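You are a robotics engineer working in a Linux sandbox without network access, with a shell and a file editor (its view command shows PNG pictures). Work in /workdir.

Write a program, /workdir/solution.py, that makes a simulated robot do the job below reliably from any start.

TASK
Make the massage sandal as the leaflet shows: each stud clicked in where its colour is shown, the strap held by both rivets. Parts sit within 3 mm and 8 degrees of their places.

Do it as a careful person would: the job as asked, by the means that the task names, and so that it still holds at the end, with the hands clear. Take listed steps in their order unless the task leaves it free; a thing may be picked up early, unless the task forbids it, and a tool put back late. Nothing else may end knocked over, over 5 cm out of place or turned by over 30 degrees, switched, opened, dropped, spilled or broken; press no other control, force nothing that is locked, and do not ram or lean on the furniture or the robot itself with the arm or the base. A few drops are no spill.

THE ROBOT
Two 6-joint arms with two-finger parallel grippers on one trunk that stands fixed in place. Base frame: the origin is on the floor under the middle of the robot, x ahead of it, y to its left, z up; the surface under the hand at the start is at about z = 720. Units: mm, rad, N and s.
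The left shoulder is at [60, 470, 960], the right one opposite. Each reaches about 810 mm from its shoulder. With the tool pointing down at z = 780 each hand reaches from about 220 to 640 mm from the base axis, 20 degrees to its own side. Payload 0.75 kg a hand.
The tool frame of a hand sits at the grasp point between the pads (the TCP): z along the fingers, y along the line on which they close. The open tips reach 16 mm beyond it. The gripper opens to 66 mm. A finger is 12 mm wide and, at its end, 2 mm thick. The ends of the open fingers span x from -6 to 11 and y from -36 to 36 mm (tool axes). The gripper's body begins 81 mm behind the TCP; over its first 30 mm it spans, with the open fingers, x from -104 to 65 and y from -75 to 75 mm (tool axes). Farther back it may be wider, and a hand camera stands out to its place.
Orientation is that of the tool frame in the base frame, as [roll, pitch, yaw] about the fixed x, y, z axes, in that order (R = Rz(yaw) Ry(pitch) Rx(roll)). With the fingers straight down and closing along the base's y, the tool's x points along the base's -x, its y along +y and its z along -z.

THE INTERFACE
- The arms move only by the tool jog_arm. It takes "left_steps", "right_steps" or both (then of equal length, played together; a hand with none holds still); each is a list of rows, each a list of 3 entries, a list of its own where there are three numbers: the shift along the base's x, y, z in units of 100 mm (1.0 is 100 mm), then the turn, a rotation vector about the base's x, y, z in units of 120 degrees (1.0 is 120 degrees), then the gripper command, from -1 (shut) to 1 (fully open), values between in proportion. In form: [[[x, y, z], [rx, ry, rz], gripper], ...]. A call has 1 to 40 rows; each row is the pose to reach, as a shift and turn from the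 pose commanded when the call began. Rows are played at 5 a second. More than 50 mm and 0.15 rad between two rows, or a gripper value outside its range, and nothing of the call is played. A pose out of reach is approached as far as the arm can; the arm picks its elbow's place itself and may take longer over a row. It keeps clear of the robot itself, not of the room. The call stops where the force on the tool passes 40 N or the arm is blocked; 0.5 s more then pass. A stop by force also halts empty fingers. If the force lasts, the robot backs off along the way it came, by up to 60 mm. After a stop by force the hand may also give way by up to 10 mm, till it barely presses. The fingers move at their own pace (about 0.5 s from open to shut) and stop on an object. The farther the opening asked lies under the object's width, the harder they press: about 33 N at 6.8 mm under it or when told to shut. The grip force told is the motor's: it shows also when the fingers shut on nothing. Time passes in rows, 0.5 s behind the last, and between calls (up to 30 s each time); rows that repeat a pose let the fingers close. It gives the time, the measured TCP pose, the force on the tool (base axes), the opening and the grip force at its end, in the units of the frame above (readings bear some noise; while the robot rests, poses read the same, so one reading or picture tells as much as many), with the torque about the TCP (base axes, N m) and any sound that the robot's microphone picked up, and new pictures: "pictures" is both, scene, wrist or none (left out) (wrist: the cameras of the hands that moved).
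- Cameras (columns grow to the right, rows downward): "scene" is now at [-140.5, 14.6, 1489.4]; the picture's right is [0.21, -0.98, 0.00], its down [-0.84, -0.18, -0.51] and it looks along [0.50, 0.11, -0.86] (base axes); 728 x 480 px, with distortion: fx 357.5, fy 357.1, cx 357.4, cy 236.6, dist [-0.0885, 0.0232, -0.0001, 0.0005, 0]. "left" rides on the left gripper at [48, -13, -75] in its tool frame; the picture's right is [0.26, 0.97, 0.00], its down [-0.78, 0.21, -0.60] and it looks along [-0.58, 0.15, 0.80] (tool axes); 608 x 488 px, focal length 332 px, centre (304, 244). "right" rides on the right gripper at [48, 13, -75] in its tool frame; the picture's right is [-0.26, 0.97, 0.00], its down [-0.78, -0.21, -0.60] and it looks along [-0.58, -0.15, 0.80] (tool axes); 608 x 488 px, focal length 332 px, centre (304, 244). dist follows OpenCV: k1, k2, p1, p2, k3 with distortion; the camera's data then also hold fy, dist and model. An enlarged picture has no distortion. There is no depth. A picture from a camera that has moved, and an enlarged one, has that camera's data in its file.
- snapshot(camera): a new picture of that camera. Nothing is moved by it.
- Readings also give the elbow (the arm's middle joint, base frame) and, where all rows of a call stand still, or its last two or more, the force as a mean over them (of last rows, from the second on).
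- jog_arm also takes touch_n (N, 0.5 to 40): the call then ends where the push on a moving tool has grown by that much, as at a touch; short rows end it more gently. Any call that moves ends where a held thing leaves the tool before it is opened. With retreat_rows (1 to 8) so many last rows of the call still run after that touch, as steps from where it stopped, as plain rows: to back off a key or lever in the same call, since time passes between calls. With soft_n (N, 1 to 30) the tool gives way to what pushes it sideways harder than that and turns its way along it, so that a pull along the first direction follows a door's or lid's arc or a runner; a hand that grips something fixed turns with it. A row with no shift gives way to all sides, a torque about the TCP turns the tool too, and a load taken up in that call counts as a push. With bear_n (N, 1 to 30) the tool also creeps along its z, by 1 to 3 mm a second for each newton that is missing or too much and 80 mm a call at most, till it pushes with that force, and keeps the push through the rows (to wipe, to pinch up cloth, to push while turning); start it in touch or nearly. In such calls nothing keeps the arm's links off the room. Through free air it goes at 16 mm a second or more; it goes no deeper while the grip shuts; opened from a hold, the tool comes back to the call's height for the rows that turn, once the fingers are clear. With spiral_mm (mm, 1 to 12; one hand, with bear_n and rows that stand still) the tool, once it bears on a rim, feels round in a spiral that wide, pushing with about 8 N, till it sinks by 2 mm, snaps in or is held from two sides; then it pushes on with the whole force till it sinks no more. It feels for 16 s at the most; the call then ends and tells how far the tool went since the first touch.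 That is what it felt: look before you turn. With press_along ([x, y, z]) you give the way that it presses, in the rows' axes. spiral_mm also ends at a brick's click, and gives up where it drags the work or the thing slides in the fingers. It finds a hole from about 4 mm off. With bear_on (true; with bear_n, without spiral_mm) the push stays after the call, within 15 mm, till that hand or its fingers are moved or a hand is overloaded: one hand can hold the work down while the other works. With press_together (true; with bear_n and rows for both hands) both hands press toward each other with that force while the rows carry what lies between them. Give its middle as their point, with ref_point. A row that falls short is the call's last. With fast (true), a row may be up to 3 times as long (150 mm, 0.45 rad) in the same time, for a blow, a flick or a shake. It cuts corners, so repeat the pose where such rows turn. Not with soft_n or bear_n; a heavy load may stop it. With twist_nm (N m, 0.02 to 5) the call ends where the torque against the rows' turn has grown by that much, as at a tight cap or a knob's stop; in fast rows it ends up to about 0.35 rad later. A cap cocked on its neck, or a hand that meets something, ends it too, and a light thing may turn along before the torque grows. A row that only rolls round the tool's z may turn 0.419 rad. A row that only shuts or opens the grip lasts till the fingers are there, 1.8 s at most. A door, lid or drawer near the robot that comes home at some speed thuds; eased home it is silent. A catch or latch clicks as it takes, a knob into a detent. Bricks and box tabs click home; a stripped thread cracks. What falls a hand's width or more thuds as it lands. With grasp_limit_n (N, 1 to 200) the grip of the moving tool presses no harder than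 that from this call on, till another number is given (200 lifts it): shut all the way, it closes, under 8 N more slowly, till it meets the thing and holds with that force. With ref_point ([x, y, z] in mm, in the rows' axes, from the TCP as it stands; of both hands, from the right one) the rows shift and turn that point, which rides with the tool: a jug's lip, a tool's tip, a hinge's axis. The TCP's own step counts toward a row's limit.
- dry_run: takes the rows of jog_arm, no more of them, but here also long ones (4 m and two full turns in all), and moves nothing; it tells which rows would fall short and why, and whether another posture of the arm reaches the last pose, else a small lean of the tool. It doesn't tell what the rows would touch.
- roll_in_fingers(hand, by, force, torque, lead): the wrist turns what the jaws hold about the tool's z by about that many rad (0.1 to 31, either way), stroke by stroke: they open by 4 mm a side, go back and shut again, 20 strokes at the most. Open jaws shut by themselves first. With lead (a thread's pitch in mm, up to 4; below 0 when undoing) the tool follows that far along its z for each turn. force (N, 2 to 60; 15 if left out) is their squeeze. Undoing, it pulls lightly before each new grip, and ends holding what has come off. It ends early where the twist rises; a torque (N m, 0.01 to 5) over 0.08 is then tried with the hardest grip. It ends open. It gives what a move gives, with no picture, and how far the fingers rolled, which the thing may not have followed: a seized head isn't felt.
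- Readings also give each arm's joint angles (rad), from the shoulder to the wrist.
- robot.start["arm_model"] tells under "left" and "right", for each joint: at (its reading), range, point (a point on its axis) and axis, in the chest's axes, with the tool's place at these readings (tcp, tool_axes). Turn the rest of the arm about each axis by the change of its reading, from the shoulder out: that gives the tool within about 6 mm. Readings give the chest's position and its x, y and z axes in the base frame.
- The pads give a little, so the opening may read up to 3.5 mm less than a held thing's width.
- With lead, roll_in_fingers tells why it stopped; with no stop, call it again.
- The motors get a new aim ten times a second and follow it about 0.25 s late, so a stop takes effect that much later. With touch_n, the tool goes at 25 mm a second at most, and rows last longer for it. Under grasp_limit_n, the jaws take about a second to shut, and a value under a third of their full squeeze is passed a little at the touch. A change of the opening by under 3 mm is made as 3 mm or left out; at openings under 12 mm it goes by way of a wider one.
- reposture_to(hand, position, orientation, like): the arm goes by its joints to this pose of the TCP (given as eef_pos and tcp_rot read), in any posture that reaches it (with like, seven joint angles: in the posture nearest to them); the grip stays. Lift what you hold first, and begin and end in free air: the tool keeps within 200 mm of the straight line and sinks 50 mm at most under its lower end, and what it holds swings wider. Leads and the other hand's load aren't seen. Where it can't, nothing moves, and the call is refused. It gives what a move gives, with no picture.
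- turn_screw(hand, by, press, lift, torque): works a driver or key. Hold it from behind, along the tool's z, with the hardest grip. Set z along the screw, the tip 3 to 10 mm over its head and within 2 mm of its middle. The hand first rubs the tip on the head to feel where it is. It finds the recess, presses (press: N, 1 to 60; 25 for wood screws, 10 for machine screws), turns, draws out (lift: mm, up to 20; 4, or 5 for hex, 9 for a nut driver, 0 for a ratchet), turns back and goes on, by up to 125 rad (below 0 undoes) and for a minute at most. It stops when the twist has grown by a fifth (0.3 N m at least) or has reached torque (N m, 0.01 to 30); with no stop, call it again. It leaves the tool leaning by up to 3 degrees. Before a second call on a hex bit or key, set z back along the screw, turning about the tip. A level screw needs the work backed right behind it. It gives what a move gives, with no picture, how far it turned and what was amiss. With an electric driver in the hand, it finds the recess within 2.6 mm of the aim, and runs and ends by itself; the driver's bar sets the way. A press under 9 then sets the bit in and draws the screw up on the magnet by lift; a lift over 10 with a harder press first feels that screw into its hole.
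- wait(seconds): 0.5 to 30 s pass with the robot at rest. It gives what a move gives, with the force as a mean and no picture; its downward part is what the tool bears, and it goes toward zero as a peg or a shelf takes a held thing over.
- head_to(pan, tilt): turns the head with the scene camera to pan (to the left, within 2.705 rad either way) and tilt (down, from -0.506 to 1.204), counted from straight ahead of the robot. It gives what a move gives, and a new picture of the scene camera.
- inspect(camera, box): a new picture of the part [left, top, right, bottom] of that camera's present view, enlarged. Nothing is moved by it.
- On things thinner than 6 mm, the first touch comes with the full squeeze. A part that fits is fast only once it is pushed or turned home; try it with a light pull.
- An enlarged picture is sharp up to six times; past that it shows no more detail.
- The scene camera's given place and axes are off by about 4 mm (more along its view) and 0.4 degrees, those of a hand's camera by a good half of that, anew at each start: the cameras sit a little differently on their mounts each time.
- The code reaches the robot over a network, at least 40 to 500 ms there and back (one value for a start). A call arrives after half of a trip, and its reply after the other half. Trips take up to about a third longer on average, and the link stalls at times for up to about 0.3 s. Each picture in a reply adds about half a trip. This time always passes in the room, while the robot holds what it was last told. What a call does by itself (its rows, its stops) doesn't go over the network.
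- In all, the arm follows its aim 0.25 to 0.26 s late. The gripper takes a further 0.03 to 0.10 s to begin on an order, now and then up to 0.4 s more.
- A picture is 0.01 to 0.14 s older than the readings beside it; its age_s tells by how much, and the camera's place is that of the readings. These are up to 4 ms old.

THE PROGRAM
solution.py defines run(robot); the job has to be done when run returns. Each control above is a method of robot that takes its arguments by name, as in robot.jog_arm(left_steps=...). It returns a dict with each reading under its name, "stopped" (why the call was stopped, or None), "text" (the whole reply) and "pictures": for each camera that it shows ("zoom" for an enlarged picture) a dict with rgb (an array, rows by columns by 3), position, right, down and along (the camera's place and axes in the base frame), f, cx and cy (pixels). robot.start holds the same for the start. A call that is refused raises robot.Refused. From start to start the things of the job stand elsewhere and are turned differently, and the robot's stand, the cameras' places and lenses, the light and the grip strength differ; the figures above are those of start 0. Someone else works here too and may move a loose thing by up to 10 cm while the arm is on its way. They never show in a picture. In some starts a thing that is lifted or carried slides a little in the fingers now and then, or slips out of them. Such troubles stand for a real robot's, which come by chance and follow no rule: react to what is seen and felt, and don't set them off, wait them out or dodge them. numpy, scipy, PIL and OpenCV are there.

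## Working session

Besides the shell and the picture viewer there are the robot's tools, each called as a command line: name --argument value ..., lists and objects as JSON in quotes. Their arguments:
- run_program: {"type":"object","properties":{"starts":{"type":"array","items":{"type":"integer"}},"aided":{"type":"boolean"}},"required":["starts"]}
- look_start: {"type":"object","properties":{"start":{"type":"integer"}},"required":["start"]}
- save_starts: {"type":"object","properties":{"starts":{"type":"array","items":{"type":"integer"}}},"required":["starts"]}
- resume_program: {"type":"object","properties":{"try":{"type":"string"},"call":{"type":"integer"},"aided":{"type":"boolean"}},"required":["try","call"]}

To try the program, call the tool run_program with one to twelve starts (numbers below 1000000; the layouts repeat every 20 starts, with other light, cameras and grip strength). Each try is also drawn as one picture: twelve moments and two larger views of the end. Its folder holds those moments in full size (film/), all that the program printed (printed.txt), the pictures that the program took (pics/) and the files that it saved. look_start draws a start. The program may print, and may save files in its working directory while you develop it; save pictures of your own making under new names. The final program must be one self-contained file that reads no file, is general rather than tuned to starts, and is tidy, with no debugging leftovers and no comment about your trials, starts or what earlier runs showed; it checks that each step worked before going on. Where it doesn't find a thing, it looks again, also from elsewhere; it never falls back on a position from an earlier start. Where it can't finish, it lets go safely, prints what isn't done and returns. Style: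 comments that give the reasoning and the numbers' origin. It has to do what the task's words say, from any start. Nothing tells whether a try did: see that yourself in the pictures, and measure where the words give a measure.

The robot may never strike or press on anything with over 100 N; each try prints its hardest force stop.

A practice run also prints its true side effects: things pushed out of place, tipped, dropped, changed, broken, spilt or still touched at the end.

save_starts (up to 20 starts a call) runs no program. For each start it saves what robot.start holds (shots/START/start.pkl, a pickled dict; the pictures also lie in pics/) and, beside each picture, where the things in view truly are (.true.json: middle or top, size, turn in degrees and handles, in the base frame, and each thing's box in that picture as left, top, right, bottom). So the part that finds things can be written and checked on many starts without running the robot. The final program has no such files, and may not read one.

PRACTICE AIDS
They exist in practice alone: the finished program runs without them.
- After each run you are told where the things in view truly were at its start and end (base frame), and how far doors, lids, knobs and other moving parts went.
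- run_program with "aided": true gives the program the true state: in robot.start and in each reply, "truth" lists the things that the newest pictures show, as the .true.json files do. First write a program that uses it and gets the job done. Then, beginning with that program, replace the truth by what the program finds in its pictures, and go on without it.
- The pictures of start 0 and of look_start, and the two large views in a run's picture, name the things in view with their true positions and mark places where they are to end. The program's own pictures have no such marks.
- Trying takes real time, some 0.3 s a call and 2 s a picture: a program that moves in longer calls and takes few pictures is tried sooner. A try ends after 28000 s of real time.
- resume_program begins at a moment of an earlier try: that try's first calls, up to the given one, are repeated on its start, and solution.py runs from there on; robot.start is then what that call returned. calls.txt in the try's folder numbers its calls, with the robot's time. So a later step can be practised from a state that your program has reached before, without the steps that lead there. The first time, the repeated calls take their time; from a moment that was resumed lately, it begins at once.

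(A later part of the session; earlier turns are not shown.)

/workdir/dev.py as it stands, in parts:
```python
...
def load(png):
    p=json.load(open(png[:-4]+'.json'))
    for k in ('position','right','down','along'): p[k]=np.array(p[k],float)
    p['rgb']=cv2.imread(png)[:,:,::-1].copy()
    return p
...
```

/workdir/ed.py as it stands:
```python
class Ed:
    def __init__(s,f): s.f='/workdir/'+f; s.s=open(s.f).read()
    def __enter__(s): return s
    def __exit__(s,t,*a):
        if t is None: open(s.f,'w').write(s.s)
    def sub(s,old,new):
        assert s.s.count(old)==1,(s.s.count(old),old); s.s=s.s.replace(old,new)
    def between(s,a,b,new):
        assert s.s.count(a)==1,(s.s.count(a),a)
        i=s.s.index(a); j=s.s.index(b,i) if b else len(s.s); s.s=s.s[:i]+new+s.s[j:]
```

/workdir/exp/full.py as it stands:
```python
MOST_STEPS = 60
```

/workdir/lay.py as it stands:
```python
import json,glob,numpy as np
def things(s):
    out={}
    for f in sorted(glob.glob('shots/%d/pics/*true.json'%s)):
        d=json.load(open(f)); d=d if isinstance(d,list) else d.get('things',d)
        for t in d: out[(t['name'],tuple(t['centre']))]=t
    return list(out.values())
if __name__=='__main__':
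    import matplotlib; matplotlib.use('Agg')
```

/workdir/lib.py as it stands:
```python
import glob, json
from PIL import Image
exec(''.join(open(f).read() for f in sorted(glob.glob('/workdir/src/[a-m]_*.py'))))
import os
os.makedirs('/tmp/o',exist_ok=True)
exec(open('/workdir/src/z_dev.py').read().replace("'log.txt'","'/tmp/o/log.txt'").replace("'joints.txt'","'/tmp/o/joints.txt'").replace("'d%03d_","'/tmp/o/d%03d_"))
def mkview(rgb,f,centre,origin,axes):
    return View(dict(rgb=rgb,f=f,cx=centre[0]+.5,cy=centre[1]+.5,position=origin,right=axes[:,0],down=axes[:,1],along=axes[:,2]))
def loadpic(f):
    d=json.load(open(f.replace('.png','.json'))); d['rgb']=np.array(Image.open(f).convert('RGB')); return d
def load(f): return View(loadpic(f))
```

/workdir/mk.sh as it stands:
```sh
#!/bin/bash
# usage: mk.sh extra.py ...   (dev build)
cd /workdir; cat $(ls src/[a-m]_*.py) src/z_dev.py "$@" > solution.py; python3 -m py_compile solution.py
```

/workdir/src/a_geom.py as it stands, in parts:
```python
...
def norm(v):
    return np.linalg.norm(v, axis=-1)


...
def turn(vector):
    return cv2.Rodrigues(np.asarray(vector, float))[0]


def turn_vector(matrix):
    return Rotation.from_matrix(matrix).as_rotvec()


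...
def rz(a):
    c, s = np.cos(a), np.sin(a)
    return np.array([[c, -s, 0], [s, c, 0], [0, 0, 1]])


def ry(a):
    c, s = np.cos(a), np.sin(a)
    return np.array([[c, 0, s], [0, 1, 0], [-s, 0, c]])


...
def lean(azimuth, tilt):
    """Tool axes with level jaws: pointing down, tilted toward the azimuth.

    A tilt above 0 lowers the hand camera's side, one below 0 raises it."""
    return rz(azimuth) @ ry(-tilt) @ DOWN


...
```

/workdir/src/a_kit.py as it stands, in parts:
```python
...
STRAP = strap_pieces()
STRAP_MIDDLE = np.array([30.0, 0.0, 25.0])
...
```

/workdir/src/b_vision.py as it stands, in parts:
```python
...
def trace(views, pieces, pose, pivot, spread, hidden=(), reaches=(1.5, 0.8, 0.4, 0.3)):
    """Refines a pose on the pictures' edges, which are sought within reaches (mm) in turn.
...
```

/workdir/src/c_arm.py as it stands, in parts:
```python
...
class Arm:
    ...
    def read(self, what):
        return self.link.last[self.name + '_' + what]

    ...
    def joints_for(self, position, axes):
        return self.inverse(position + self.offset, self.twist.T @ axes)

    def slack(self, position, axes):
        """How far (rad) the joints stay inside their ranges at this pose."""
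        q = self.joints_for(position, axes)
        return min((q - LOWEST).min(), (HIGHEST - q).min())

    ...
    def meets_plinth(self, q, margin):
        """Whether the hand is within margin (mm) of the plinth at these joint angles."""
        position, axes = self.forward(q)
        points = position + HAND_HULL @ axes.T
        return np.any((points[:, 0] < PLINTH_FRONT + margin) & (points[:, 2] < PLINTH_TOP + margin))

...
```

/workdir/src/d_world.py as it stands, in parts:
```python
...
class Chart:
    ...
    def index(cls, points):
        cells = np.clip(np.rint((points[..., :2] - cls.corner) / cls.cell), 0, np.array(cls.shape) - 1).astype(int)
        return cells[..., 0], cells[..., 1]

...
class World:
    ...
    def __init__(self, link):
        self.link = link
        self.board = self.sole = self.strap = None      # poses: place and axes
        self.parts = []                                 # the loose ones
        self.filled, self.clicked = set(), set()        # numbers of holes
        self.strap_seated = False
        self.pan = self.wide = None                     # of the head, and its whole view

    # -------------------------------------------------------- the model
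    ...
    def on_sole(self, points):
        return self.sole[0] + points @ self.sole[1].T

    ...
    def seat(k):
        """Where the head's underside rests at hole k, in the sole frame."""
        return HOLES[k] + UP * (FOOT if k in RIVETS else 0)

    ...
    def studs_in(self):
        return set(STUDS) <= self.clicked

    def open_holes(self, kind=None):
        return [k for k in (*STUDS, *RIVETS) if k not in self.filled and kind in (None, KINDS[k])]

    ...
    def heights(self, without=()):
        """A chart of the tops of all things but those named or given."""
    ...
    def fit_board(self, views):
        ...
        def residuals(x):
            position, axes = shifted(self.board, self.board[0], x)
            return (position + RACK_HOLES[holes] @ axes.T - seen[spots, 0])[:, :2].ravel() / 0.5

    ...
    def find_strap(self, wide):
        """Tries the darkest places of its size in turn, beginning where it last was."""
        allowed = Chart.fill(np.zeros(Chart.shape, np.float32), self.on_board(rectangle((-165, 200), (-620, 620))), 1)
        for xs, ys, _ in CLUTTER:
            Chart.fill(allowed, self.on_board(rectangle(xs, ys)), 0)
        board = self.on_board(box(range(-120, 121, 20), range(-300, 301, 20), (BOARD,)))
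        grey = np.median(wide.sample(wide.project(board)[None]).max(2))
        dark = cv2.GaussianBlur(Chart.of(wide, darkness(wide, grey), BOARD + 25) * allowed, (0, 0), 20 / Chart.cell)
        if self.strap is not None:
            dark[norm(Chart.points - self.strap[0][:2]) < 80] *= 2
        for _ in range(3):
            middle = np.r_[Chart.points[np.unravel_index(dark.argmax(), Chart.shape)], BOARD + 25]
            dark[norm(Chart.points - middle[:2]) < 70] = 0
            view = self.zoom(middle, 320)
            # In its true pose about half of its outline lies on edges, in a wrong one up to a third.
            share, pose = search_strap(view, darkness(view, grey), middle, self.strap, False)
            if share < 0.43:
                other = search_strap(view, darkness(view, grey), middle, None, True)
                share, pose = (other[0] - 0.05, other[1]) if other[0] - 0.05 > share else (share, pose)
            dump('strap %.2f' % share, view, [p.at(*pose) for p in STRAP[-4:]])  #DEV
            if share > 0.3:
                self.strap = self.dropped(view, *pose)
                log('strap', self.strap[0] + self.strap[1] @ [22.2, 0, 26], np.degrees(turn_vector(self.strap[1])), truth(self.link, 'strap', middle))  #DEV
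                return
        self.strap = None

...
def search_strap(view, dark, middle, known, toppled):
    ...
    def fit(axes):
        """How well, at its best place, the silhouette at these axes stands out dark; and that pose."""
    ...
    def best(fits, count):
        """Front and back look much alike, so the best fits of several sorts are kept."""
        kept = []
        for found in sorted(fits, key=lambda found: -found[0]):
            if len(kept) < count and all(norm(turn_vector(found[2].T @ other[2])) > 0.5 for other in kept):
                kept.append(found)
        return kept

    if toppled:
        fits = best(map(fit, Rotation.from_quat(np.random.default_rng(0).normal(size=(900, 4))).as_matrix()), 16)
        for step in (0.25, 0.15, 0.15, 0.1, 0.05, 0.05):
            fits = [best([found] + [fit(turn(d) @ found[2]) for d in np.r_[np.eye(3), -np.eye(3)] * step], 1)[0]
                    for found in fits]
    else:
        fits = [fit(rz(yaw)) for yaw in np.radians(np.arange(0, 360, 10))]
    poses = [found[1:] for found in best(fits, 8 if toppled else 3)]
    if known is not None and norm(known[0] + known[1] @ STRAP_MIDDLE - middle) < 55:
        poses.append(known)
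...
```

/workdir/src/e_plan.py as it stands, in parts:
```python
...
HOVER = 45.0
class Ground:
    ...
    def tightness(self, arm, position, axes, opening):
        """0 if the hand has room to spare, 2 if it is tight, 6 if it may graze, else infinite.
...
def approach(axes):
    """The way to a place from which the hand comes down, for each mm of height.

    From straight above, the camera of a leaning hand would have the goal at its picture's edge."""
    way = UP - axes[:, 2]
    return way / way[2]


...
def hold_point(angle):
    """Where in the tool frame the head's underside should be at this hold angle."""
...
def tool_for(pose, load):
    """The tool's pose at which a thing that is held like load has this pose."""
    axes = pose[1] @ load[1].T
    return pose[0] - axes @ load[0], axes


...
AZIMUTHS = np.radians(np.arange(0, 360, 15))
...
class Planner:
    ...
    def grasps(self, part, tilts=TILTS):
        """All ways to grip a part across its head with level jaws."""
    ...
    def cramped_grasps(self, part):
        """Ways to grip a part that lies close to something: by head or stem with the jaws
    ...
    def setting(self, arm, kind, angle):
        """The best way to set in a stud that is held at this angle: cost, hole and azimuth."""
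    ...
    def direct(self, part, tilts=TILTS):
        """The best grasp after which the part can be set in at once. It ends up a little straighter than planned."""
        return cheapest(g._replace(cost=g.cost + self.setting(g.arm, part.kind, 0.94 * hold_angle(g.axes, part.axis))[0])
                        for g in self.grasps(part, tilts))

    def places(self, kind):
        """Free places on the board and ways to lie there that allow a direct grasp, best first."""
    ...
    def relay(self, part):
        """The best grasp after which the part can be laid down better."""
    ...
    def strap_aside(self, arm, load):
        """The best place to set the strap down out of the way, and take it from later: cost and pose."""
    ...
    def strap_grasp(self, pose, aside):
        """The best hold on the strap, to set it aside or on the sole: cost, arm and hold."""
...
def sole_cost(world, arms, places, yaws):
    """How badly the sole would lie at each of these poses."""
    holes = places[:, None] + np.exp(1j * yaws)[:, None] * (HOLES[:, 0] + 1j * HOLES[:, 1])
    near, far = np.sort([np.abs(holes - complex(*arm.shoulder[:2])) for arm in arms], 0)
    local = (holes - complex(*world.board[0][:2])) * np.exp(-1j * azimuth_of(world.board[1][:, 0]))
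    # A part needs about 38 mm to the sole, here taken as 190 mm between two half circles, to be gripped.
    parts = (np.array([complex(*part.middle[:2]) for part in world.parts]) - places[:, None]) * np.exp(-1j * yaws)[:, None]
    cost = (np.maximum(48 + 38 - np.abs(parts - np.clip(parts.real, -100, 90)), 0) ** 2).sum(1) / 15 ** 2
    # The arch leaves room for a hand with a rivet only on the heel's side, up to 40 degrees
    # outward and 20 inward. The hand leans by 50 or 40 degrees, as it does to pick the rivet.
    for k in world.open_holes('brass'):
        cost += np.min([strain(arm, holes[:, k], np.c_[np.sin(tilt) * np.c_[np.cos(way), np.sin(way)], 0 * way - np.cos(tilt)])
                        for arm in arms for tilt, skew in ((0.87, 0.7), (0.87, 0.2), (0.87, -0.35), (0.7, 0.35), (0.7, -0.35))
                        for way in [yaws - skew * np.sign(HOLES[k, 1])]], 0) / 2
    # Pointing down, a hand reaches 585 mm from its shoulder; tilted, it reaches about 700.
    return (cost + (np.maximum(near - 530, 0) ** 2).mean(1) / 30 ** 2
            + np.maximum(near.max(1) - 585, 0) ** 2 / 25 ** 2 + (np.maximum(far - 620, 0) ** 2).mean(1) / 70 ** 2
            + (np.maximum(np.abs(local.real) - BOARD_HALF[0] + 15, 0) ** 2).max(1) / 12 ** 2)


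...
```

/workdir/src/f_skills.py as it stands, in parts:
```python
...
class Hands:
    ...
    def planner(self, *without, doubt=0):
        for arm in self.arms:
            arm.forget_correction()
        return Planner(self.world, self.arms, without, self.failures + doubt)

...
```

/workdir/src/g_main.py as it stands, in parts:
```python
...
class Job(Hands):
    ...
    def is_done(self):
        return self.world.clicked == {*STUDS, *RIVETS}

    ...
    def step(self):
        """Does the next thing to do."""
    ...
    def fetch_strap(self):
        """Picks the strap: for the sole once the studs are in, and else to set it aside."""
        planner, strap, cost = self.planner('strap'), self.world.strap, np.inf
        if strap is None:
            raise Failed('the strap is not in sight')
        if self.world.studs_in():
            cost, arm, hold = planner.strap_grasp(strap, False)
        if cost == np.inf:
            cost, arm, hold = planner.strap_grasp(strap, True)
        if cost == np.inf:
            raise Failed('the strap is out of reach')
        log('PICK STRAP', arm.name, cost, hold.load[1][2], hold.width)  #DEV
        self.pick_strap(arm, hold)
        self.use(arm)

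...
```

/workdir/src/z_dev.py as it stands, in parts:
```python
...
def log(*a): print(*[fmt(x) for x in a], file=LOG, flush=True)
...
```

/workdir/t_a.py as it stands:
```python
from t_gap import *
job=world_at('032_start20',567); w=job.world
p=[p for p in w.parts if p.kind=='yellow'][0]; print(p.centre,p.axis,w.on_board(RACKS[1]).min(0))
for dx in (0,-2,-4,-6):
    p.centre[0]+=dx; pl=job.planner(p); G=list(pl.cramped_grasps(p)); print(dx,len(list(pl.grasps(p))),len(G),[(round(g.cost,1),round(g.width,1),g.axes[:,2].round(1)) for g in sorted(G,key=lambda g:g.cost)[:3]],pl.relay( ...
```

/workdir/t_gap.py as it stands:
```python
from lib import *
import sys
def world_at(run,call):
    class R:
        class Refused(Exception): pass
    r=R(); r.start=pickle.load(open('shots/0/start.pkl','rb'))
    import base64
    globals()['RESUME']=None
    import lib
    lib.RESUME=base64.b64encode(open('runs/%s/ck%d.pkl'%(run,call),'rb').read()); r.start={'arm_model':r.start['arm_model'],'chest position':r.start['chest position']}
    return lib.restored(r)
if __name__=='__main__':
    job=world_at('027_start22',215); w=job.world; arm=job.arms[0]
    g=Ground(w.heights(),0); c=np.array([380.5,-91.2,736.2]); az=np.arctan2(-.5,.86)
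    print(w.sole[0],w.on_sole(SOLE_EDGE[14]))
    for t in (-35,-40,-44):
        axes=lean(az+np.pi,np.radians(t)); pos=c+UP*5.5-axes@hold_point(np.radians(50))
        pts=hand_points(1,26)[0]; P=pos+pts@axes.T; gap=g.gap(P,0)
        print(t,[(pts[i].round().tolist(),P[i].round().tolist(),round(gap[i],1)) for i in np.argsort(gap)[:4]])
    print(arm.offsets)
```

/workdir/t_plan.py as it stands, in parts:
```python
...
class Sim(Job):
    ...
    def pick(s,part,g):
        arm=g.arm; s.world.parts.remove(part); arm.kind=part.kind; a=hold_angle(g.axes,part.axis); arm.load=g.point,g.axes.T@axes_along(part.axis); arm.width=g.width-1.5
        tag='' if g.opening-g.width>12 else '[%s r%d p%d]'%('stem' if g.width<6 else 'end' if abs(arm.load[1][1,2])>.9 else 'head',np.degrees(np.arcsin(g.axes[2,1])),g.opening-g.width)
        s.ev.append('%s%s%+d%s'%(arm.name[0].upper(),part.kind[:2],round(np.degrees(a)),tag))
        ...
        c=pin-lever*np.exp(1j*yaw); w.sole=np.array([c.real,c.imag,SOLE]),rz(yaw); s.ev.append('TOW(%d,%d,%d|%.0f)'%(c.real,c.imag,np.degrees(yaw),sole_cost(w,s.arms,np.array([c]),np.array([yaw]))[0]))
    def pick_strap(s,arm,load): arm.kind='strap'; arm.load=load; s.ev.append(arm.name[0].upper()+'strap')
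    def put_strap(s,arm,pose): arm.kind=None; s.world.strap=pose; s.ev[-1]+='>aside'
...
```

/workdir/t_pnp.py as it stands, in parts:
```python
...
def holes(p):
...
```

```bash
cd /workdir && python3 - <<'E'
s=open('t_plan.py').read()
s=s.replace("def pick_strap(s,arm,load): arm.kind='strap'; arm.load=load; s.ev.append(arm.name[0].upper()+'strap')","def pick_strap(s,arm,hold): arm.kind='strap'; arm.load=hold.load; arm.width=hold.width; arm.tries=0; s.ev.append(arm.name[0].upper()+'strap'+('(foot)' if hold.width<30 else ''))")
s=s.replace("arm=g.arm; s.world.parts.remove(part);","arm=g.arm; arm.tries=0; s.picked=part; s.world.parts.remove(part);")
open('t_plan.py','w').write(s)
E
python3 t_a.py; (time python3 t_plan.py 0 0 1 2 3 4 5 6 7 8 9 > /tmp/p1.txt) 2>&1 | grep real & python3 t_plan.py 0 10 11 12 13 14 15 16 17 18 19 > /tmp/p2.txt; wait; cat /tmp/p1.txt /tmp/p2.txt
```

```text
[403.1803698  353.72757704 738.        ] [0.55589658 0.83125146 0.        ] [407.68948992 285.49520738 729.99999999]
0 0 13 [(np.float64(13.4), np.float64(16.2), array([ 0.6,  0.1, -0.8])), (np.float64(14.3), np.float64(16.2), array([ 0.6,  0.1, -0.8])), (np.float64(14.8), np.float64(16.2), array([ 0.6,  0.1, -0.8]))] 20.510046405859672
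-2 0 34 [(np.float64(9.8), np.float64(16.2), array([ 0.6,  0.1, -0.8])), (np.float64(11.3), np.float64(16.2), array([ 0.6,  0.1, -0.8])), (np.float64(12.7), np.float64(16.2), array([ 0.6,  0.1, -0.8]))] 16.53791024401828
-4 0 63 [(np.float64(7.2), np.float64(16.2), array([ 0.6,  0.1, -0.8])), (np.float64(7.3), np.float64(16.2), array([ 0.6,  0.1, -0.8])), (np.float64(10.0), np.float64(16.2), array([ 0.,  0., -1.]))] 13.816033441249155
-6 0 85 [(np.float64(5.5), np.float64(16.2), array([ 0.6,  0.1, -0.8])), (np.float64(6.4), np.float64(16.2), array([ 0.,  0., -1.])), (np.float64(6.9), np.float64(17.7), array([ 0.6,  0.2, -0.8]))] 12.212066014062625
real	8m29.660s
0 12 Lre+30>3(0) TOW(422,90,-22|7) Lstrap>aside TOW(417,145,-38|3) Lbl+20>9(0) Lbl+20>5(0) Lye+50>8(0) Lre-130>lay Lre+50>7(0) Lbl+40>2(0) Rye+40>6(3) Lye+140>lay Lye+50>1(0) Rre+50>lay Lre+50>0(0) Rye+90[head r11 p10]>lay Lye+50>4(0) Lstrap>sole Rbr+70>lay Lbr+50>11(0) Rbr-90>lay Lbr+50>10(2) OK 53s
1 12 Rbl+20>9(0) Lstrap>aside TOW(364,0,-139|0) Lbl-90>lay Lbl+50>2(0) Lre+20>0(0) Lye+20>1(0) Lre+20>3(0) Lye-110>lay Lye+50>4(0) Lbl+20>5(0) Rre+80>lay Rre+50>7(0) Rye+90>lay Rye+50>6(1) Rye+90>lay Rye+50>8(inf) Lstrap>sole Rbr+120>lay Lbr+50>11(0) Rbr+120[head r0 p10]>lay Lbr+50>10(2) OK 37s
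2 12 Lye+20>1(0) Lstrap>aside TOW(370,7,-41|1) Rye-40>8(0) Lye+50>6(0) Rbl+20>9(0) Rre+20>7(0) Lre+20>3(0) Lre+20>0(0) Lbl-80>lay Lbl+50>5(2) Lbl+110>lay Rbl-40>2(0) Rye-140>lay Rye+50>4(2) Lstrap>aside Rstrap>sole Rbr+30>11(0) Rbr+130[stem r11 p5]>lay Lbr+50>10(0) OK 39s
3 12 Rbl+20>5(0) Rstrap>aside TOW(348,-187,-54|3) Rbl+90>lay TOW(344,-125,-56|1) Rbl+90>lay Rbl+50>9(0) Rre+20>7(0) Rye+20>8(0) Rye-70>lay Rye+50>1(0) Rre+20>3(0) Rye+30>6(0) Rye+69[end r0 p10]>lay Rye+50>4(2) Lre-90>lay Lre+50>0(0) Rbl-46[end r0 p10]>lay Rbl-40>2(2) Rstrap>sole Rbr+80>lay Rbr+50>10(2) Rbr-110>lay Rbr+50>11(3) OK 65s
4 12 Rre+30>7(1) TOW(395,-75,-5|2) Lbl+50>2(0) Rbl+20>9(0) Lre+20>3(0) Lre+20>0(0) Rye-110>lay Rye+50>8(0) Lye+80>lay Lye+50>6(3) Lbl-70>lay Lbl-40>5(1) Rye-69[end r0 p10]>lay Rye+50>4(0) Lye+90[head r0 p10]>lay Lye+50>1(inf) Lstrap>aside Rstrap>sole Rbr+50>11(0) Rbr+20>10(0) OK 36s
5 12 Rbl+20>2(0) Rstrap>aside TOW(420,-67,-35|2) Rre-80>lay Rre+50>7(0) Rye+130>lay Rye+50>8(0) Lre+30>3(0) Lre+20>0(0) Lye-90>lay Lye+50>1(0) Lbl-90>lay Rbl+50>9(0) Lbl+100>lay Rbl+50>5(0) Rye-64[head r-18 p10]>lay Rye+50>4(0) Lye-90[head r22 p6]>lay Rye+50>6(2) Rstrap>sole Rbr-100>lay Rbr+50>11(1) Rbr-100>lay Rbr+50>10(2) OK 86s
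6 12 Rye+30>4(1) TOW(464,-7,-49|14) Rstrap>aside TOW(405,-35,-45|2) Rye-90>lay Rye+50>8(0) Rbl+20>9(0) Rre+20>7(0) Lre+20>3(0) Lbl+30>5(0) Lre+20>0(0) Lye-90>lay Lye+50>1(0) Lye+110>lay Lye-40>6(3) Lbl-90>lay Lbl-40>2(4) Rstrap>sole Rbr+50>11(3) Rbr+40>10(4) OK 53s
7 12 Rre+20>7(0) Rstrap>aside TOW(390,-83,-206|1) Rbl+20>2(0) Rye+20>1(0) Rre+70>lay Rre+50>0(0) Rye+68[end r0 p10]>lay Rye+50>6(0) Rbl+100>lay Rbl+50>5(0) Lbl+20>9(0) Lre+40>3(2) Lye-90>lay Lye+50>8(0) Lye-50>lay Lye+50>4(2) Rstrap>sole Rbr+50>10(2) Rbr-110>lay Rbr+50>11(2) OK 32s
8 12 Rbl+20>9(0) Rstrap>aside TOW(393,-119,-117|4) TOW(393,-115,-116|2) Lbl-90>lay Lbl+50>2(0) Lre+30>0(1) Lye+80>lay Lye+50>4(1) Lbl+90>lay Rbl+50>5(0) Lre+40>3(1) Rye+90[head r11 p10]>lay Rye+50>6(0) Rye+110>lay Rye+50>8(0) Rre-130[stem r0 p10]>lay Rre+50>7(0) Lye-90[head r0 p10]>lay Lye-40>1(3) Rstrap>sole Rbr-20>11(1) Rbr+50>lay Lbr+50>10(7) OK 57s
9 12 Rre+20>3(0) TOW(445,-180,-187|5) Rbl+20>2(0) Lbl-100>lay Rbl+50>5(0) Lye-130>lay Rye+50>1(0) Rre+50>7(0) Lstrap>aside TOW(389,-57,100|1) Rye+110[stem r0 p10]>lay Rye+50>4(2) Lbl+110[head r0 p10]>lay Lbl+50>9(0) Lye-100[head r0 p10]>lay Lye+50>8(1) Rye-100[head r0 p10]>lay Rye+50>6(2) FAIL no part that is still needed can be taken [] 51s
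10 12 Lbl+20>9(0) Lstrap>aside TOW(357,100,126|1) Lre+20>0(0) Rye+80>lay Rye+50>1(0) Lre+20>3(0) Rbl+30>2(0) Lbl-100>lay Lbl+50>5(0) Lye-120>lay Lye+50>4(0) Rye+100[head r-11 p10]>lay Lye+50>8(0) Rre+30>7(1) Lye+130>lay Lye+50>6(0) Lstrap>sole Rbr+50>10(3) Rbr+110[stem r0 p10]>lay Rbr+50>11(4) OK 39s
11 11 Rye+20>4(0) TOW(391,-58,-7|2) Rbl+20>9(0) Lre+50>3(0) Rre-130>lay Rre+50>7(2) Lbl+30>5(0) Rye+90[head r0 p10]>lay Rye+50>8(0) Lre+20>0(0) Lye-90>lay Lye+50>6(1) Lbl+80>lay Lbl+50>2(inf) Lye-70[head r11 p10]>lay Lye+50>1(0) Rstrap>sole Rbr+20>11(0) FAIL no part that is still needed can be taken [] 33s
12 12 Lre+20>0(0) Lstrap>aside TOW(388,-86,8|2) Rbl+20>9(0) Rye+20>8(0) Rre+20>7(0) Lre-90>lay Lre+50>3(0) Lbl-90>lay Rbl+50>5(0) Lye-100>lay Rye+50>6(0) Lbl+30>2(1) Lye-7[end r0 p10]>lay Rye+50>4(0) Rye+100[head r11 p10]>lay Lye+50>1(4) Lstrap>sole Rbr+20>10(0) Rbr-100>lay Rbr+50>11(0) OK 47s
13 12 Rbl+20>2(0) Rstrap>aside TOW(391,-118,-15|1) Rye-90>lay Rye+50>8(0) Rre+20>7(0) Rbl+100>lay Rbl+50>9(0) Rye+130[stem r0 p10]>lay Rye+50>6(0) Rre+20>3(0) Rye-60>lay Rye+50>4(0) Lre+20>0(0) Lye+50>1(0) Lbl+100>lay Rbl+110>lay Rbl+50>5(0) Rstrap>sole Rbr+50>11(0) Rbr-120[stem r0 p10]>lay Rbr+50>10(2) OK 88s
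14 12 Lye+20>1(0) TOW(376,-102,35|1) Lbl+50>9(1) Rye+20>8(0) Rre+20>7(0) Rbl+20>5(0) Lre+30>3(1) Lye-100>lay Lye-40>6(1) Lre+40>0(3) Rye-80[head r0 p10]>lay Rye+50>4(0) Lbl-100>lay Rbl-40>2(0) Rstrap>sole Rbr+50>11(1) Rbr+120>lay Rbr+50>10(4) OK 27s
15 12 Rbl+30>5(0) Rstrap>aside TOW(414,-72,-43|1) Rye-90>lay Rye+50>8(0) Rre+20>7(0) Lye-80>lay Lye+50>1(0) Lre+20>3(0) Lbl-90>lay Rbl+50>9(0) Rye+60[head r0 p10]>lay Rye+50>4(0) Lre-122>lay Lre+50>0(0) Lye+80>lay Lye+50>6(4) Lbl+90[head r0 p10]>lay Rbl-40>2(2) Rstrap>sole Rbr-120>lay Rbr+50>10(1) Rbr+110[stem r-22 p5]>lay Rbr+50>11(1) OK 71s
16 12 Rbl+40>5(0) TOW(382,-108,-28|1) Rre+20>7(0) Rye+20>8(0) Lre+20>3(0) Rye+90>lay Rye+50>4(0) Lye-110>lay Lye+50>6(5) Lbl-80>lay Rbl+50>9(0) Rre-140[stem r0 p10]>lay Rre+50>0(0) Rstrap>aside Lbl+8[end r0 p10]>lay Rbl-40>2(2) Lye+90[head r0 p10]>lay Lye+50>1(0) Rstrap>sole Rbr+70>lay Rbr+50>10(0) Rbr-120[stem r-11 p5]>lay Rbr+50>11(0) OK 54s
17 12 Lye+20>1(0) Rstrap>aside TOW(388,-66,25|4) Rbl+30>9(0) TOW(344,11,100|0) Rre+20>0(0) Lbl+20>5(0) Lre+20>7(0) Lre+20>3(0) Lbl+30>2(0) Lye+70>lay Lye+50>8(0) Rye-114[stem r-10 p10]>lay Lye+50>6(2) Rye+90>lay Rye+50>4(inf) Rstrap>sole Rbr+50>11(1) Rbr-50>lay Rbr+50>10(2) OK 24s
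18 11 Lre+20>0(0) TOW(386,84,-18|2) Lbl+20>9(0) Rye+30>8(1) Lbl-80>lay Lbl+50>5(0) Lye-110>lay Lye+50>6(0) Rbl+30>2(0) Rre+40>7(3) Lre-140>lay Lre+50>3(0) Rye+80[head r0 p10]>lay Rye-40>4(4) Lstrap>aside FAIL no part that is still needed can be taken [] 21s
19 12 Lre+20>0(0) Rstrap>aside TOW(376,-28,-31|1) Lye+50>1(0) Lbl+50>5(0) Rbl+20>9(0) Rre+20>7(0) Lre+20>3(0) Rye-110>lay Rye+50>8(0) Rye+80>lay Rye+50>4(0) Lye+90[head r0 p10]>lay Lye+50>6(1) Lbl+110[stem r-22 p5]>lay Lbl-40>2(2) Rstrap>sole Rbr+30>11(0) Rbr+120[stem r0 p10]>lay Rbr+50>10(2) OK 35s
```

```bash
cd /workdir && cat > t_b.py <<'E'
from t_plan import *
s=Sim(9,0)
for p in s.world.parts: print(p.kind,np.round(p.centre),np.round(p.axis,2))
print(s.world.strap[0], s.world.sole[0], s.world.board)
for _ in range(32):
    keep=list(s.world.parts)
    try: s.step()
    except Failed as e:
        print(e); s.world.parts=keep; break
print(s.ev)
for p in s.world.parts:
    pl=s.planner(p); print(p.kind,np.round(p.centre),np.round(p.axis,2),len(list(pl.grasps(p))),len(pl.cramped_grasps(p)))
h=s.world.heights(); im=np.clip((h-715)*3,0,255).astype(np.uint8)[::-1,::-1]
cv2.imwrite('v/a.png',cv2.resize(im[100:,150:750],None,fx=2,fy=2,interpolation=cv2.INTER_NEAREST))
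E
python3 t_b.py
```

```text
red [477. 108. 745.] [-0. -0. -1.]
yellow [316. 130. 732.] [-0. -0.  1.]
blue [ 474. -312.  745.] [-0. -0. -1.]
red [ 551. -291.  739.] [-0. -0. -1.]
yellow [498.  67. 738.] [-0.96  0.29 -0.  ]
blue [458.  58. 736.] [-0.99  0.1  -0.  ]
yellow [ 556. -353.  738.] [ 0.91 -0.42 -0.  ]
red [527. 157. 745.] [-0. -0. -1.]
yellow [ 478. -399.  738.] [ 0.84 -0.54 -0.  ]
blue [482. 191. 736.] [-0.6  0.8 -0. ]
brass [ 377. -318.  736.] [-0.93  0.36 -0.  ]
brass [ 363. -377.  736.] [-0.9   0.44 -0.  ]
[363.21965516 -51.07858909 737.        ] [ 532.80189928 -188.22001314  754.        ] (array([ 465., -102.,    0.]), array([[ 1., -0.,  0.],
       [ 0.,  1.,  0.],
       [ 0.,  0.,  1.]]))
no part that is still needed can be taken
['Rre+20>3(0)', 'TOW(445,-180,-187|5)', 'Rbl+20>2(0)', 'Lbl-100>lay', 'Rbl+50>5(0)', 'Lye-130>lay', 'Rye+50>1(0)', 'Rre+50>7(0)', 'Lstrap>aside', 'TOW(389,-57,100|1)', 'Rye+110[stem r0 p10]>lay', 'Rye+50>4(2)', 'Lbl+110[head r0 p10]>lay', 'Lbl+50>9(0)', 'Lye-100[head r0 p10]>lay', 'Lye+50>8(1)', 'Rye-100[head r0 p10]>lay', 'Rye+50>6(2)']
red [527. 157. 745.] [-0. -0. -1.] 133 410
brass [ 377. -318.  736.] [-0.93  0.36 -0.  ] 12 477
brass [ 363. -377.  736.] [-0.9   0.44 -0.  ] 11 498
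```

View /workdir/v/a.png

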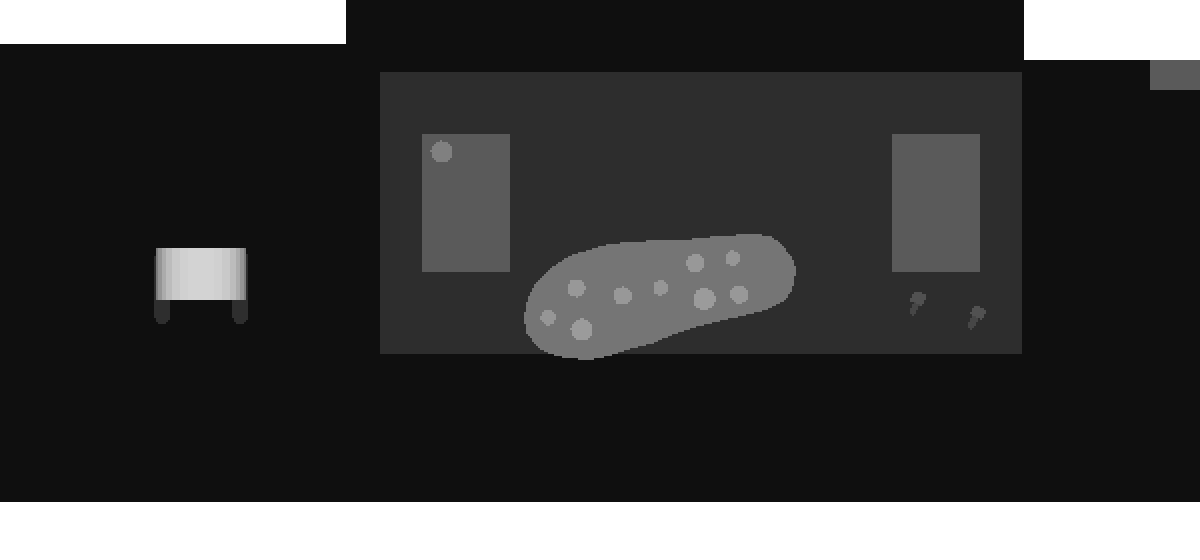

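```bash
cd /workdir && cat >> t_b.py <<'E'
p=s.world.parts[0]; pl=s.planner(p)
print(pl.direct(p).cost, pl.relay(p).cost, len(pl.places('red')))
for arm in s.arms:
    print([ (a,np.round(pl.setting(arm,'red',np.radians(a))[0],1)) for a in range(-40,51,10)])
arm=s.arms[1]; w=s.world; seat=w.on_sole(w.seat(0)); print(seat)
for ang in (47,-38):
  for az in AZIMUTHS:
    a=np.radians(ang); axes=lean(az,a); pos=seat-axes@hold_point(a)
    print(ang,int(np.degrees(az)),round(arm.slack(pos,axes),2),round(arm.slack(pos+approach(axes)*HOVER,axes),2),arm.meets_plinth(arm.joints_for(pos,axes)+np.eye(6)[1]*.14,12),pl.ground.tightness(arm,pos,axes,27),np.round(arm.joints_for(pos,axes),2))
E
python3 t_b.py | tail -52
```

```text
inf inf 195
[(-40, np.float64(inf)), (-30, np.float64(inf)), (-20, np.float64(inf)), (-10, np.float64(inf)), (0, np.float64(inf)), (10, np.float64(inf)), (20, np.float64(inf)), (30, np.float64(inf)), (40, np.float64(inf)), (50, np.float64(inf))]
[(-40, np.float64(3.4)), (-30, np.float64(3.1)), (-20, np.float64(2.7)), (-10, np.float64(2.4)), (0, np.float64(2.0)), (10, np.float64(1.7)), (20, np.float64(1.4)), (30, np.float64(1.4)), (40, np.float64(1.4)), (50, np.float64(1.9))]
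[ 407.75883858 -168.41976618  754.        ]
47 0 0.28 0.31 False 6 [ 1.    0.6   2.06 -1.62  0.66  2.45]
47 14 0.16 0.14 False 6 [ 0.92  0.55  2.17 -2.09  0.54  2.64]
47 29 -0.02 0.01 False 0 [ 0.81  0.53  2.24 -2.68  0.47  2.92]
47 45 -0.16 -0.1 False 0 [ 0.68  0.52  2.26  2.97  0.46 -3.06]
47 59 0.12 0.07 False 0 [ 0.56  0.54  2.21  2.34  0.5  -2.76]
47 75 0.22 0.23 False 0 [ 0.46  0.57  2.11  1.82  0.6  -2.52]
47 90 0.37 0.41 False 0 [ 0.4   0.63  1.98  1.42  0.75 -2.38]
47 105 0.47 0.59 False 0 [ 0.38  0.7   1.81  1.14  0.93 -2.31]
47 119 0.39 0.48 False 0 [ 0.38  0.78  1.62  0.93  1.12 -2.31]
47 135 0.29 0.37 False 0 [ 0.4   0.88  1.41  0.77  1.33 -2.34]
47 150 0.19 0.24 False 0 [ 0.44  0.98  1.19  0.64  1.53 -2.39]
47 165 0.08 0.1 False 0 [ 0.49  1.09  0.95  0.53  1.74 -2.48]
47 180 -0.04 -0.11 False 2 [ 0.54  1.21  0.7   0.42  1.94 -2.59]
47 195 -0.21 -0.35 False 6 [ 0.6   1.38  0.36  0.3   2.17 -2.73]
47 210 -0.35 -0.35 False 6 [ 0.67  1.46  0.2   0.14  2.3  -2.95]
47 225 -0.35 -0.35 False 2 [ 0.73  1.46  0.2  -0.05  2.31  3.07]
47 239 -0.35 -0.35 False 6 [ 0.8   1.46  0.2  -0.24  2.28  2.81]
47 255 -0.1 -0.35 False 6 [ 0.86  1.27  0.57 -0.36  2.04  2.65]
47 270 0.03 0.03 False 6 [ 0.92  1.14  0.84 -0.48  1.83  2.53]
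47 285 0.14 0.18 False 6 [ 0.97  1.03  1.08 -0.59  1.63  2.43]
47 300 0.25 0.31 False 6 [ 1.01  0.92  1.31 -0.71  1.42  2.36]
47 315 0.35 0.43 False 6 [ 1.04  0.82  1.52 -0.85  1.22  2.32]
47 330 0.43 0.54 False 6 [ 1.05  0.74  1.72 -1.04  1.02  2.3 ]
47 345 0.45 0.51 False 6 [ 1.04  0.66  1.9  -1.28  0.83  2.34]
-38 0 0.09 0.11 False 2 [0.56 1.08 0.91 0.34 1.73 0.52]
-38 14 0.01 -0.01 False 2 [0.61 1.16 0.75 0.22 1.86 0.35]
-38 29 -0.04 -0.35 False 2 [0.67 1.21 0.63 0.1  1.95 0.15]
-38 45 -0.06 -0.35 False 2 [ 0.73  1.23  0.6  -0.04  1.97 -0.06]
-38 59 -0.02 -0.13 False 6 [ 0.79  1.19  0.69 -0.17  1.91 -0.26]
-38 75 0.05 0.05 False 6 [ 0.84  1.12  0.83 -0.29  1.8  -0.44]
-38 90 0.14 0.17 False 6 [ 0.89  1.03  1.01 -0.4   1.65 -0.6 ]
-38 105 0.23 0.28 False 6 [ 0.94  0.94  1.19 -0.5   1.48 -0.72]
-38 119 0.32 0.39 False 2 [ 0.98  0.85  1.38 -0.61  1.3  -0.83]
-38 135 0.4 0.49 False 2 [ 1.    0.77  1.56 -0.74  1.11 -0.92]
-38 150 0.48 0.59 False 2 [ 1.01  0.69  1.73 -0.89  0.92 -0.98]
-38 165 0.35 0.42 False 6 [ 0.99  0.62  1.88 -1.08  0.73 -1.02]
-38 180 0.16 0.21 False 6 [ 0.95  0.56  2.02 -1.34  0.54 -1.  ]
-38 195 -0.01 0.0 False 6 [ 0.88  0.52  2.12 -1.73  0.37 -0.89]
-38 210 -0.14 -0.2 False 0 [ 0.79  0.5   2.18 -2.39  0.24 -0.53]
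-38 225 -0.17 -0.27 False 0 [0.69 0.49 2.19 2.84 0.21 0.22]
-38 239 -0.08 -0.09 False 0 [0.59 0.51 2.15 1.98 0.3  0.77]
-38 255 0.08 0.12 False 0 [0.51 0.54 2.07 1.5  0.46 0.97]
-38 270 0.26 0.32 False 0 [0.45 0.59 1.95 1.19 0.64 1.02]
-38 285 0.45 0.53 False 0 [0.43 0.66 1.8  0.97 0.83 1.  ]
-38 300 0.44 0.53 False 0 [0.42 0.73 1.64 0.8  1.02 0.95]
-38 315 0.36 0.43 False 0 [0.44 0.81 1.46 0.67 1.21 0.87]
-38 330 0.27 0.33 False 0 [0.47 0.9  1.28 0.55 1.4  0.77]
-38 345 0.18 0.22 False 0 [0.51 0.99 1.09 0.44 1.57 0.66]
```

```bash
cd /workdir && cat > /tmp/e.py <<'E'
from ed import Ed
with Ed('src/e_plan.py') as e:
    e.sub("""    # Pointing down, a hand reaches 585 mm from its shoulder; tilted, it reaches about 700.
""","""    # If no part can pass from arm to arm, a hole for it has to come to the arm that reaches it.
    for part in world.parts if world.stranded else ():
        shoulder = min((arm.shoulder for arm in arms), key=lambda shoulder: norm(shoulder - part.middle))
        own = np.abs(holes[:, world.open_holes(part.kind)] - complex(*shoulder[:2]))
        cost += np.maximum(own.min(1, initial=900) - 570, 0) / 10 * (part.kind != 'brass' or world.studs_in())
    # Pointing down, a hand reaches 585 mm from its shoulder; tilted, it reaches about 700.
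""")
with Ed('src/d_world.py') as e:
    e.sub("""        self.strap_seated = False
""","""        self.strap_seated = False
        self.stranded = False                           # no way was found from any part to its hole
""")
with Ed('src/g_main.py') as e:
    e.sub("""        if cost == np.inf:
            world.parts = []  ""","""        world.stranded = cost == np.inf
        if world.stranded:
            world.parts = []  """)
E
PYTHONPATH=. python3 /tmp/e.py
python3 - <<'E'
s=open('/workdir/t_plan.py').read()
s=s.replace("""        try:
            s.step()
            if s.is_done(): end='OK'; break
        except Failed as e: end=""","""        keep=list(s.world.parts)
        try:
            s.step(); s.failures=0
            if s.is_done(): end='OK'; break
        except Failed as e:
          s.world.parts=keep; s.failures+=1; s.ev.append('!')
          if s.failures>2: end=""")
open('/workdir/t_plan.py','w').write(s)
E
python3 t_plan.py 0 9 &
cat > t_c.py <<'E'
from t_gap import *
import glob,re
# strap search on stored zooms
def zooms(run):
    for f in sorted(glob.glob('runs/%s/pics/*_zoom.png'%run)):
        d=json.load(open(f.replace('.png','.json')))
        if d['position'][2]>1300: yield f,d['f']
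for f,ff in list(zooms('032_start21'))[-12:]: print(f,ff)
E
python3 t_c.py; grep -n "strap" runs/032_start21/log.txt | tail -8; wait
```

```text
runs/032_start21/pics/204_zoom.png 1678.7
runs/032_start21/pics/205_zoom.png 1999.0
runs/032_start21/pics/206_zoom.png 1933.7
runs/032_start21/pics/207_zoom.png 1952.1
runs/032_start21/pics/209_zoom.png 485.3
runs/032_start21/pics/210_zoom.png 1101.7
runs/032_start21/pics/211_zoom.png 1127.1
runs/032_start21/pics/212_zoom.png 1099.0
runs/032_start21/pics/213_zoom.png 1710.3
runs/032_start21/pics/214_zoom.png 2134.3
runs/032_start21/pics/215_zoom.png 2049.8
runs/032_start21/pics/216_zoom.png 2015.0
255:   strap fits [(0.14, -55), (0.26, -57), (0.19, 173)]
256:    d69 strap 0.26
257:   strap fits [(0.17, -55), (0.16, -55), (0.12, 123)]
258:    d70 strap 0.17
259:   strap fits [(0.05, -11), (0.12, -143), (0.12, -143)]
260:    d71 strap 0.12
261:FAILED the strap is not in sight
262:END ['3 red part(s) not clicked in', '4 yellow part(s) not clicked in', '2 blue part(s) not clicked in', '2 brass part(s) not clicked in', 'the strap is not on the sole']
9 12 Rre+20>3(0) TOW(445,-180,-187|5) Rbl+20>2(0) Lbl-100>lay Rbl+50>5(0) Lye-130>lay Rye+50>1(0) Rre+50>7(0) Lstrap>aside TOW(389,-57,100|1) Rye+110[stem r0 p10]>lay Rye+50>4(2) Lbl+110[head r0 p10]>lay Lbl+50>9(0) Lye-100[head r0 p10]>lay Lye+50>8(1) Rye-100[head r0 p10]>lay Rye+50>6(2) ! TOW(351,95,91|6) Lre+20>0(0) TOW(377,-58,88|1) Lstrap>sole Rbr+70>lay Rbr+50>11(2) Rbr+80>lay Rbr+50>10(2) OK 62s
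```

```bash
cd /workdir && cat > t_c.py <<'E'
from t_gap import *
import lib
job=world_at('032_start21',185); w=job.world
wide=load('runs/032_start21/pics/209_zoom.png')
for name in ('214','205'):
    v=load('runs/032_start21/pics/%s_zoom.png'%name)
    w.zoom=lambda p,wd: v
    w.strap=None
    t=time.time(); w.find_strap(wide); print(time.time()-t, w.strap and (w.strap[0]+w.strap[1]@[22.2,0,26], np.round(w.strap[1],2)))
    pl=job.planner('strap'); t=time.time(); c,arm,hold=pl.strap_grasp(w.strap,True); print(time.time()-t,c,arm and arm.name,hold and (hold.width,np.round(tool_for(w.strap,hold.load)[1],2)))
    if arm: print(pl.strap_aside(arm,hold.load))
E
rm -f /tmp/o/d*; python3 t_c.py; cat /tmp/o/log.txt; ls /tmp/o; python3 - <<'E'
import cv2,glob,numpy as np
f=sorted(glob.glob('/tmp/o/d*'))
cv2.imwrite('/workdir/v/a.png',np.hstack([cv2.imread(x) for x in f[:2]]))
E
```

```text
3.3725717067718506 (array([432.45181518, 194.6488664 , 775.17215756]), array([[ 1.  , -0.01,  0.09],
       [ 0.02,  1.  , -0.1 ],
       [-0.09,  0.1 ,  0.99]]))
0.11271500587463379 4.546400337564814 left (np.float64(49.0), array([[-0.02, -0.96, -0.28],
       [-0.98, -0.04,  0.19],
       [-0.19,  0.28, -0.94]]))
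(np.float64(3.536876585201437), (array([439.53956743, 516.48284183, 727.00000003]), array([[ 0.8660254,  0.5      ,  0.       ],
       [-0.5      ,  0.8660254,  0.       ],
       [ 0.       ,  0.       ,  1.       ]])))
3.400642156600952 (array([442.95824938, 190.21392371, 775.71999426]), array([[ 0.18,  0.17,  0.97],
       [ 0.16,  0.97, -0.2 ],
       [-0.97,  0.19,  0.15]]))
0.7774608135223389 10.416779266845642 left (13.4, array([[-0.87,  0.17, -0.46],
       [ 0.06,  0.97,  0.25],
       [ 0.49,  0.19, -0.85]]))
(np.float64(5.093855873507356), (array([380.48475507, 481.54336772, 727.00000001]), array([[-1.8369702e-16,  1.0000000e+00,  0.0000000e+00],
       [-1.0000000e+00, -1.8369702e-16,  0.0000000e+00],
       [ 0.0000000e+00,  0.0000000e+00,  1.0000000e+00]])))
   strap fits [(0.14, 3, 9, -54), (0.22, 10, -27, 176), (0.35, 5, 5, 0)]
   strap fits [(0.19, 51, 76, 34), (0.23, 32, -20, 134), (0.15, 123, -52, 71), (0.39, 79, -9, 3), (0.15, -38, 41, -157), (0.22, 10, 82, -21), (0.15, -23, 13, -24), (0.17, -89, 13, -88)]
    d1 strap 0.35
strap [432.5, 194.6, 775.2] [5.7, 5.1, 0.8] None
   strap fits [(0.16, 4, 10, -52), (0.26, 13, -28, 177), (0.39, 0, 4, 2)]
   strap fits [(0.2, 51, 77, 36), (0.14, 66, -4, -4), (0.22, 10, 25, -51), (0.23, 37, -23, 135), (0.23, 121, -54, 75), (0.19, -24, 13, -23), (0.24, -39, 40, -157), (0.78, 15, 79, 0)]
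    d2 strap 0.73
strap [443.0, 190.2, 775.7] [16.0, 79.9, -0.5] None
d001_strap.jpg
d002_strap.jpg
joints.txt
log.txt
```

View /workdir/v/a.png

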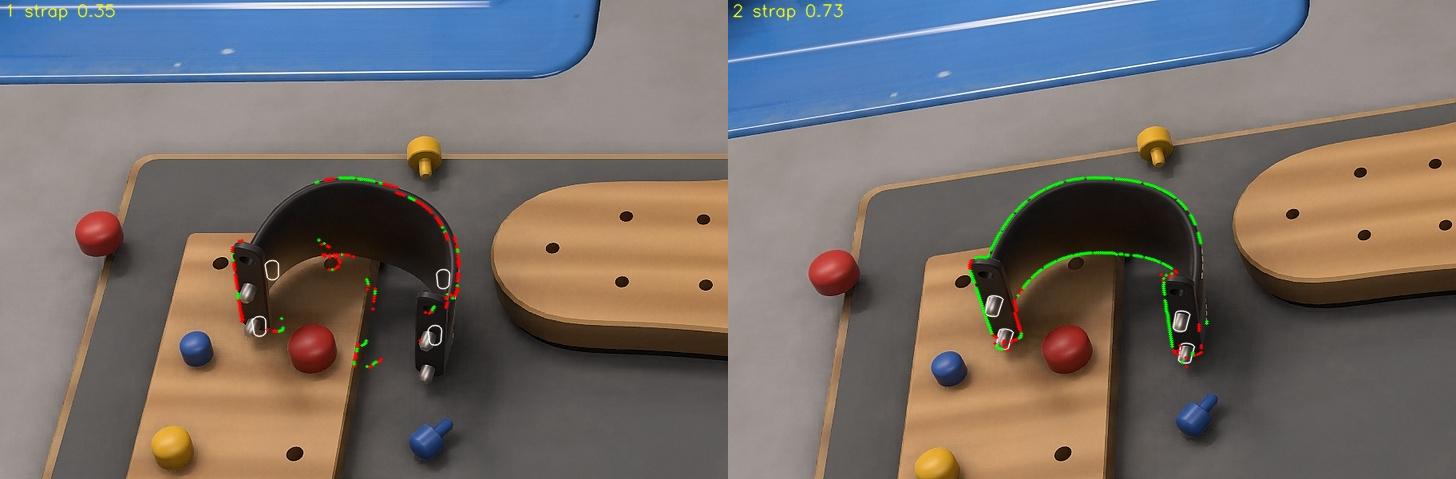

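```bash
cd /workdir && cat > /tmp/e.py <<'E'
from ed import Ed
with Ed('src/d_world.py') as e:
    s=e.s if hasattr(e,'s') else None
s=open('src/d_world.py').read()
a=s.index("    if toppled:\n        fits = best(map(fit")
new='''    def refine(pose):
        for reaches in ((5, 3), (3, 2, 1)):
            pose, shown, good = trace([view], STRAP, pose, pose[0] + pose[1] @ STRAP_MIDDLE,
                                      (4, 4, 4, 0.1, 0.1, 0.1) if toppled else (4, 4, 1, 0.04, 0.04, 0.08), reaches=reaches)
        return good.sum() / max(shown.sum(), 1), *pose

    def around(axes, step):
        return [turn(d) @ axes for d in np.r_[np.eye(3), -np.eye(3)] * step]

    # It rests on its pegs, or else on either edge, either side or its top.
    stances = [ry(1.5), ry(-1.25), turn((1.5, 0, 0)), turn((-1.5, 0, 0)), ry(2.95)] if toppled else [np.eye(3)]
    fits = [fit(rz(yaw) @ axes) for yaw in np.radians(np.arange(0, 360, 10)) for axes in stances]
    for step in (0.25, 0.15, 0.1) if toppled else ():       # it may be propped on something
        fits = [best([found, *map(fit, around(found[2], step))], 1)[0] for found in best(fits, 16)]
    poses = [found[1:] for found in best(fits, 8 if toppled else 3)]
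    if known is not None and norm(known[0] + known[1] @ STRAP_MIDDLE - middle) < 55:
        poses.append(known)
    fits = [refine(pose) for pose in poses]
    for count in (4, 2) if toppled else ():                 # shadows mislead the first search, but not the edges
        fits += [refine((position + (axes - other) @ STRAP_MIDDLE, other))
                 for _, position, axes in best(fits, count) for other in around(axes, 0.25)]
    log('   strap fits', [(round(float(f[0]), 2), *np.degrees(turn_vector(f[2])).astype(int).tolist()) for f in best(fits, 4)])  #DEV
    share, *pose = best(fits, 1)[0]
    return share, pose
'''
open('src/d_world.py','w').write(s[:a]+new)
E
PYTHONPATH=. python3 /tmp/e.py; rm -f /tmp/o/d*; python3 t_c.py | grep -v "^ "; cat /tmp/o/log.txt
```

```text
4.137576580047607 (array([442.31667458, 189.4754543 , 775.71913862]), array([[ 0.18,  0.18,  0.97],
0.6831121444702148 10.420161157434375 left (13.4, array([[-0.87,  0.18, -0.46],
(np.float64(4.407273342885649), (array([465.52032954, 471.48284183, 727.00000003]), array([[ 6.123234e-17, -1.000000e+00,  0.000000e+00],
3.7192203998565674 (array([439.37606122, 189.2914343 , 777.17838129]), array([[ 0.22,  0.17,  0.96],
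0.7025041580200195 10.009348096839037 left (13.4, array([[-0.89,  0.17, -0.42],
(np.float64(4.407273342885649), (array([465.52032954, 471.48284183, 727.00000003]), array([[ 6.123234e-17, -1.000000e+00,  0.000000e+00],
   strap fits [(0.35, 5, 5, 0), (0.22, 10, -27, 176), (0.14, 3, 9, -54)]
   strap fits [(0.78, 16, 79, 0), (0.3, 1, -81, 131), (0.29, 54, -22, 115), (0.27, -79, 77, -76)]
    d1 strap 0.73
strap [442.3, 189.5, 775.7] [16.3, 79.9, -0.8] None
   strap fits [(0.39, 0, 4, 2), (0.26, 13, -28, 177), (0.16, 4, 10, -52)]
   strap fits [(0.67, 16, 77, 0), (0.34, 44, -37, 112), (0.31, -1, -79, 138), (0.29, -84, 63, -85)]
    d2 strap 0.62
strap [439.4, 189.3, 777.2] [16.6, 77.4, -0.0] None
```

```bash
cd /workdir && cat > /tmp/e.py <<'E'
from ed import Ed
with Ed('src/d_world.py') as e:
    e.sub("""            # In its true pose about half of its outline lies on edges, in a wrong one up to a third.
""","""            # In its true pose half of its outline or more lies on edges, in a wrong one up to 0.4.
""")
    e.sub("""            if share < 0.43:
""","""            if share < (0.43 if self.strap is not None and norm(pose[0] - self.strap[0]) < 8 else 0.6):
""")
E
PYTHONPATH=. python3 /tmp/e.py; ./mk.sh exp/full.py; cat exp/early.py
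```

```text
MOST_STEPS = 16
MOST_FAILURES = 4
World.studs_in = lambda self: len(self.clicked) >= 1
Job.is_done = lambda self: set(RIVETS) <= self.world.clicked
```

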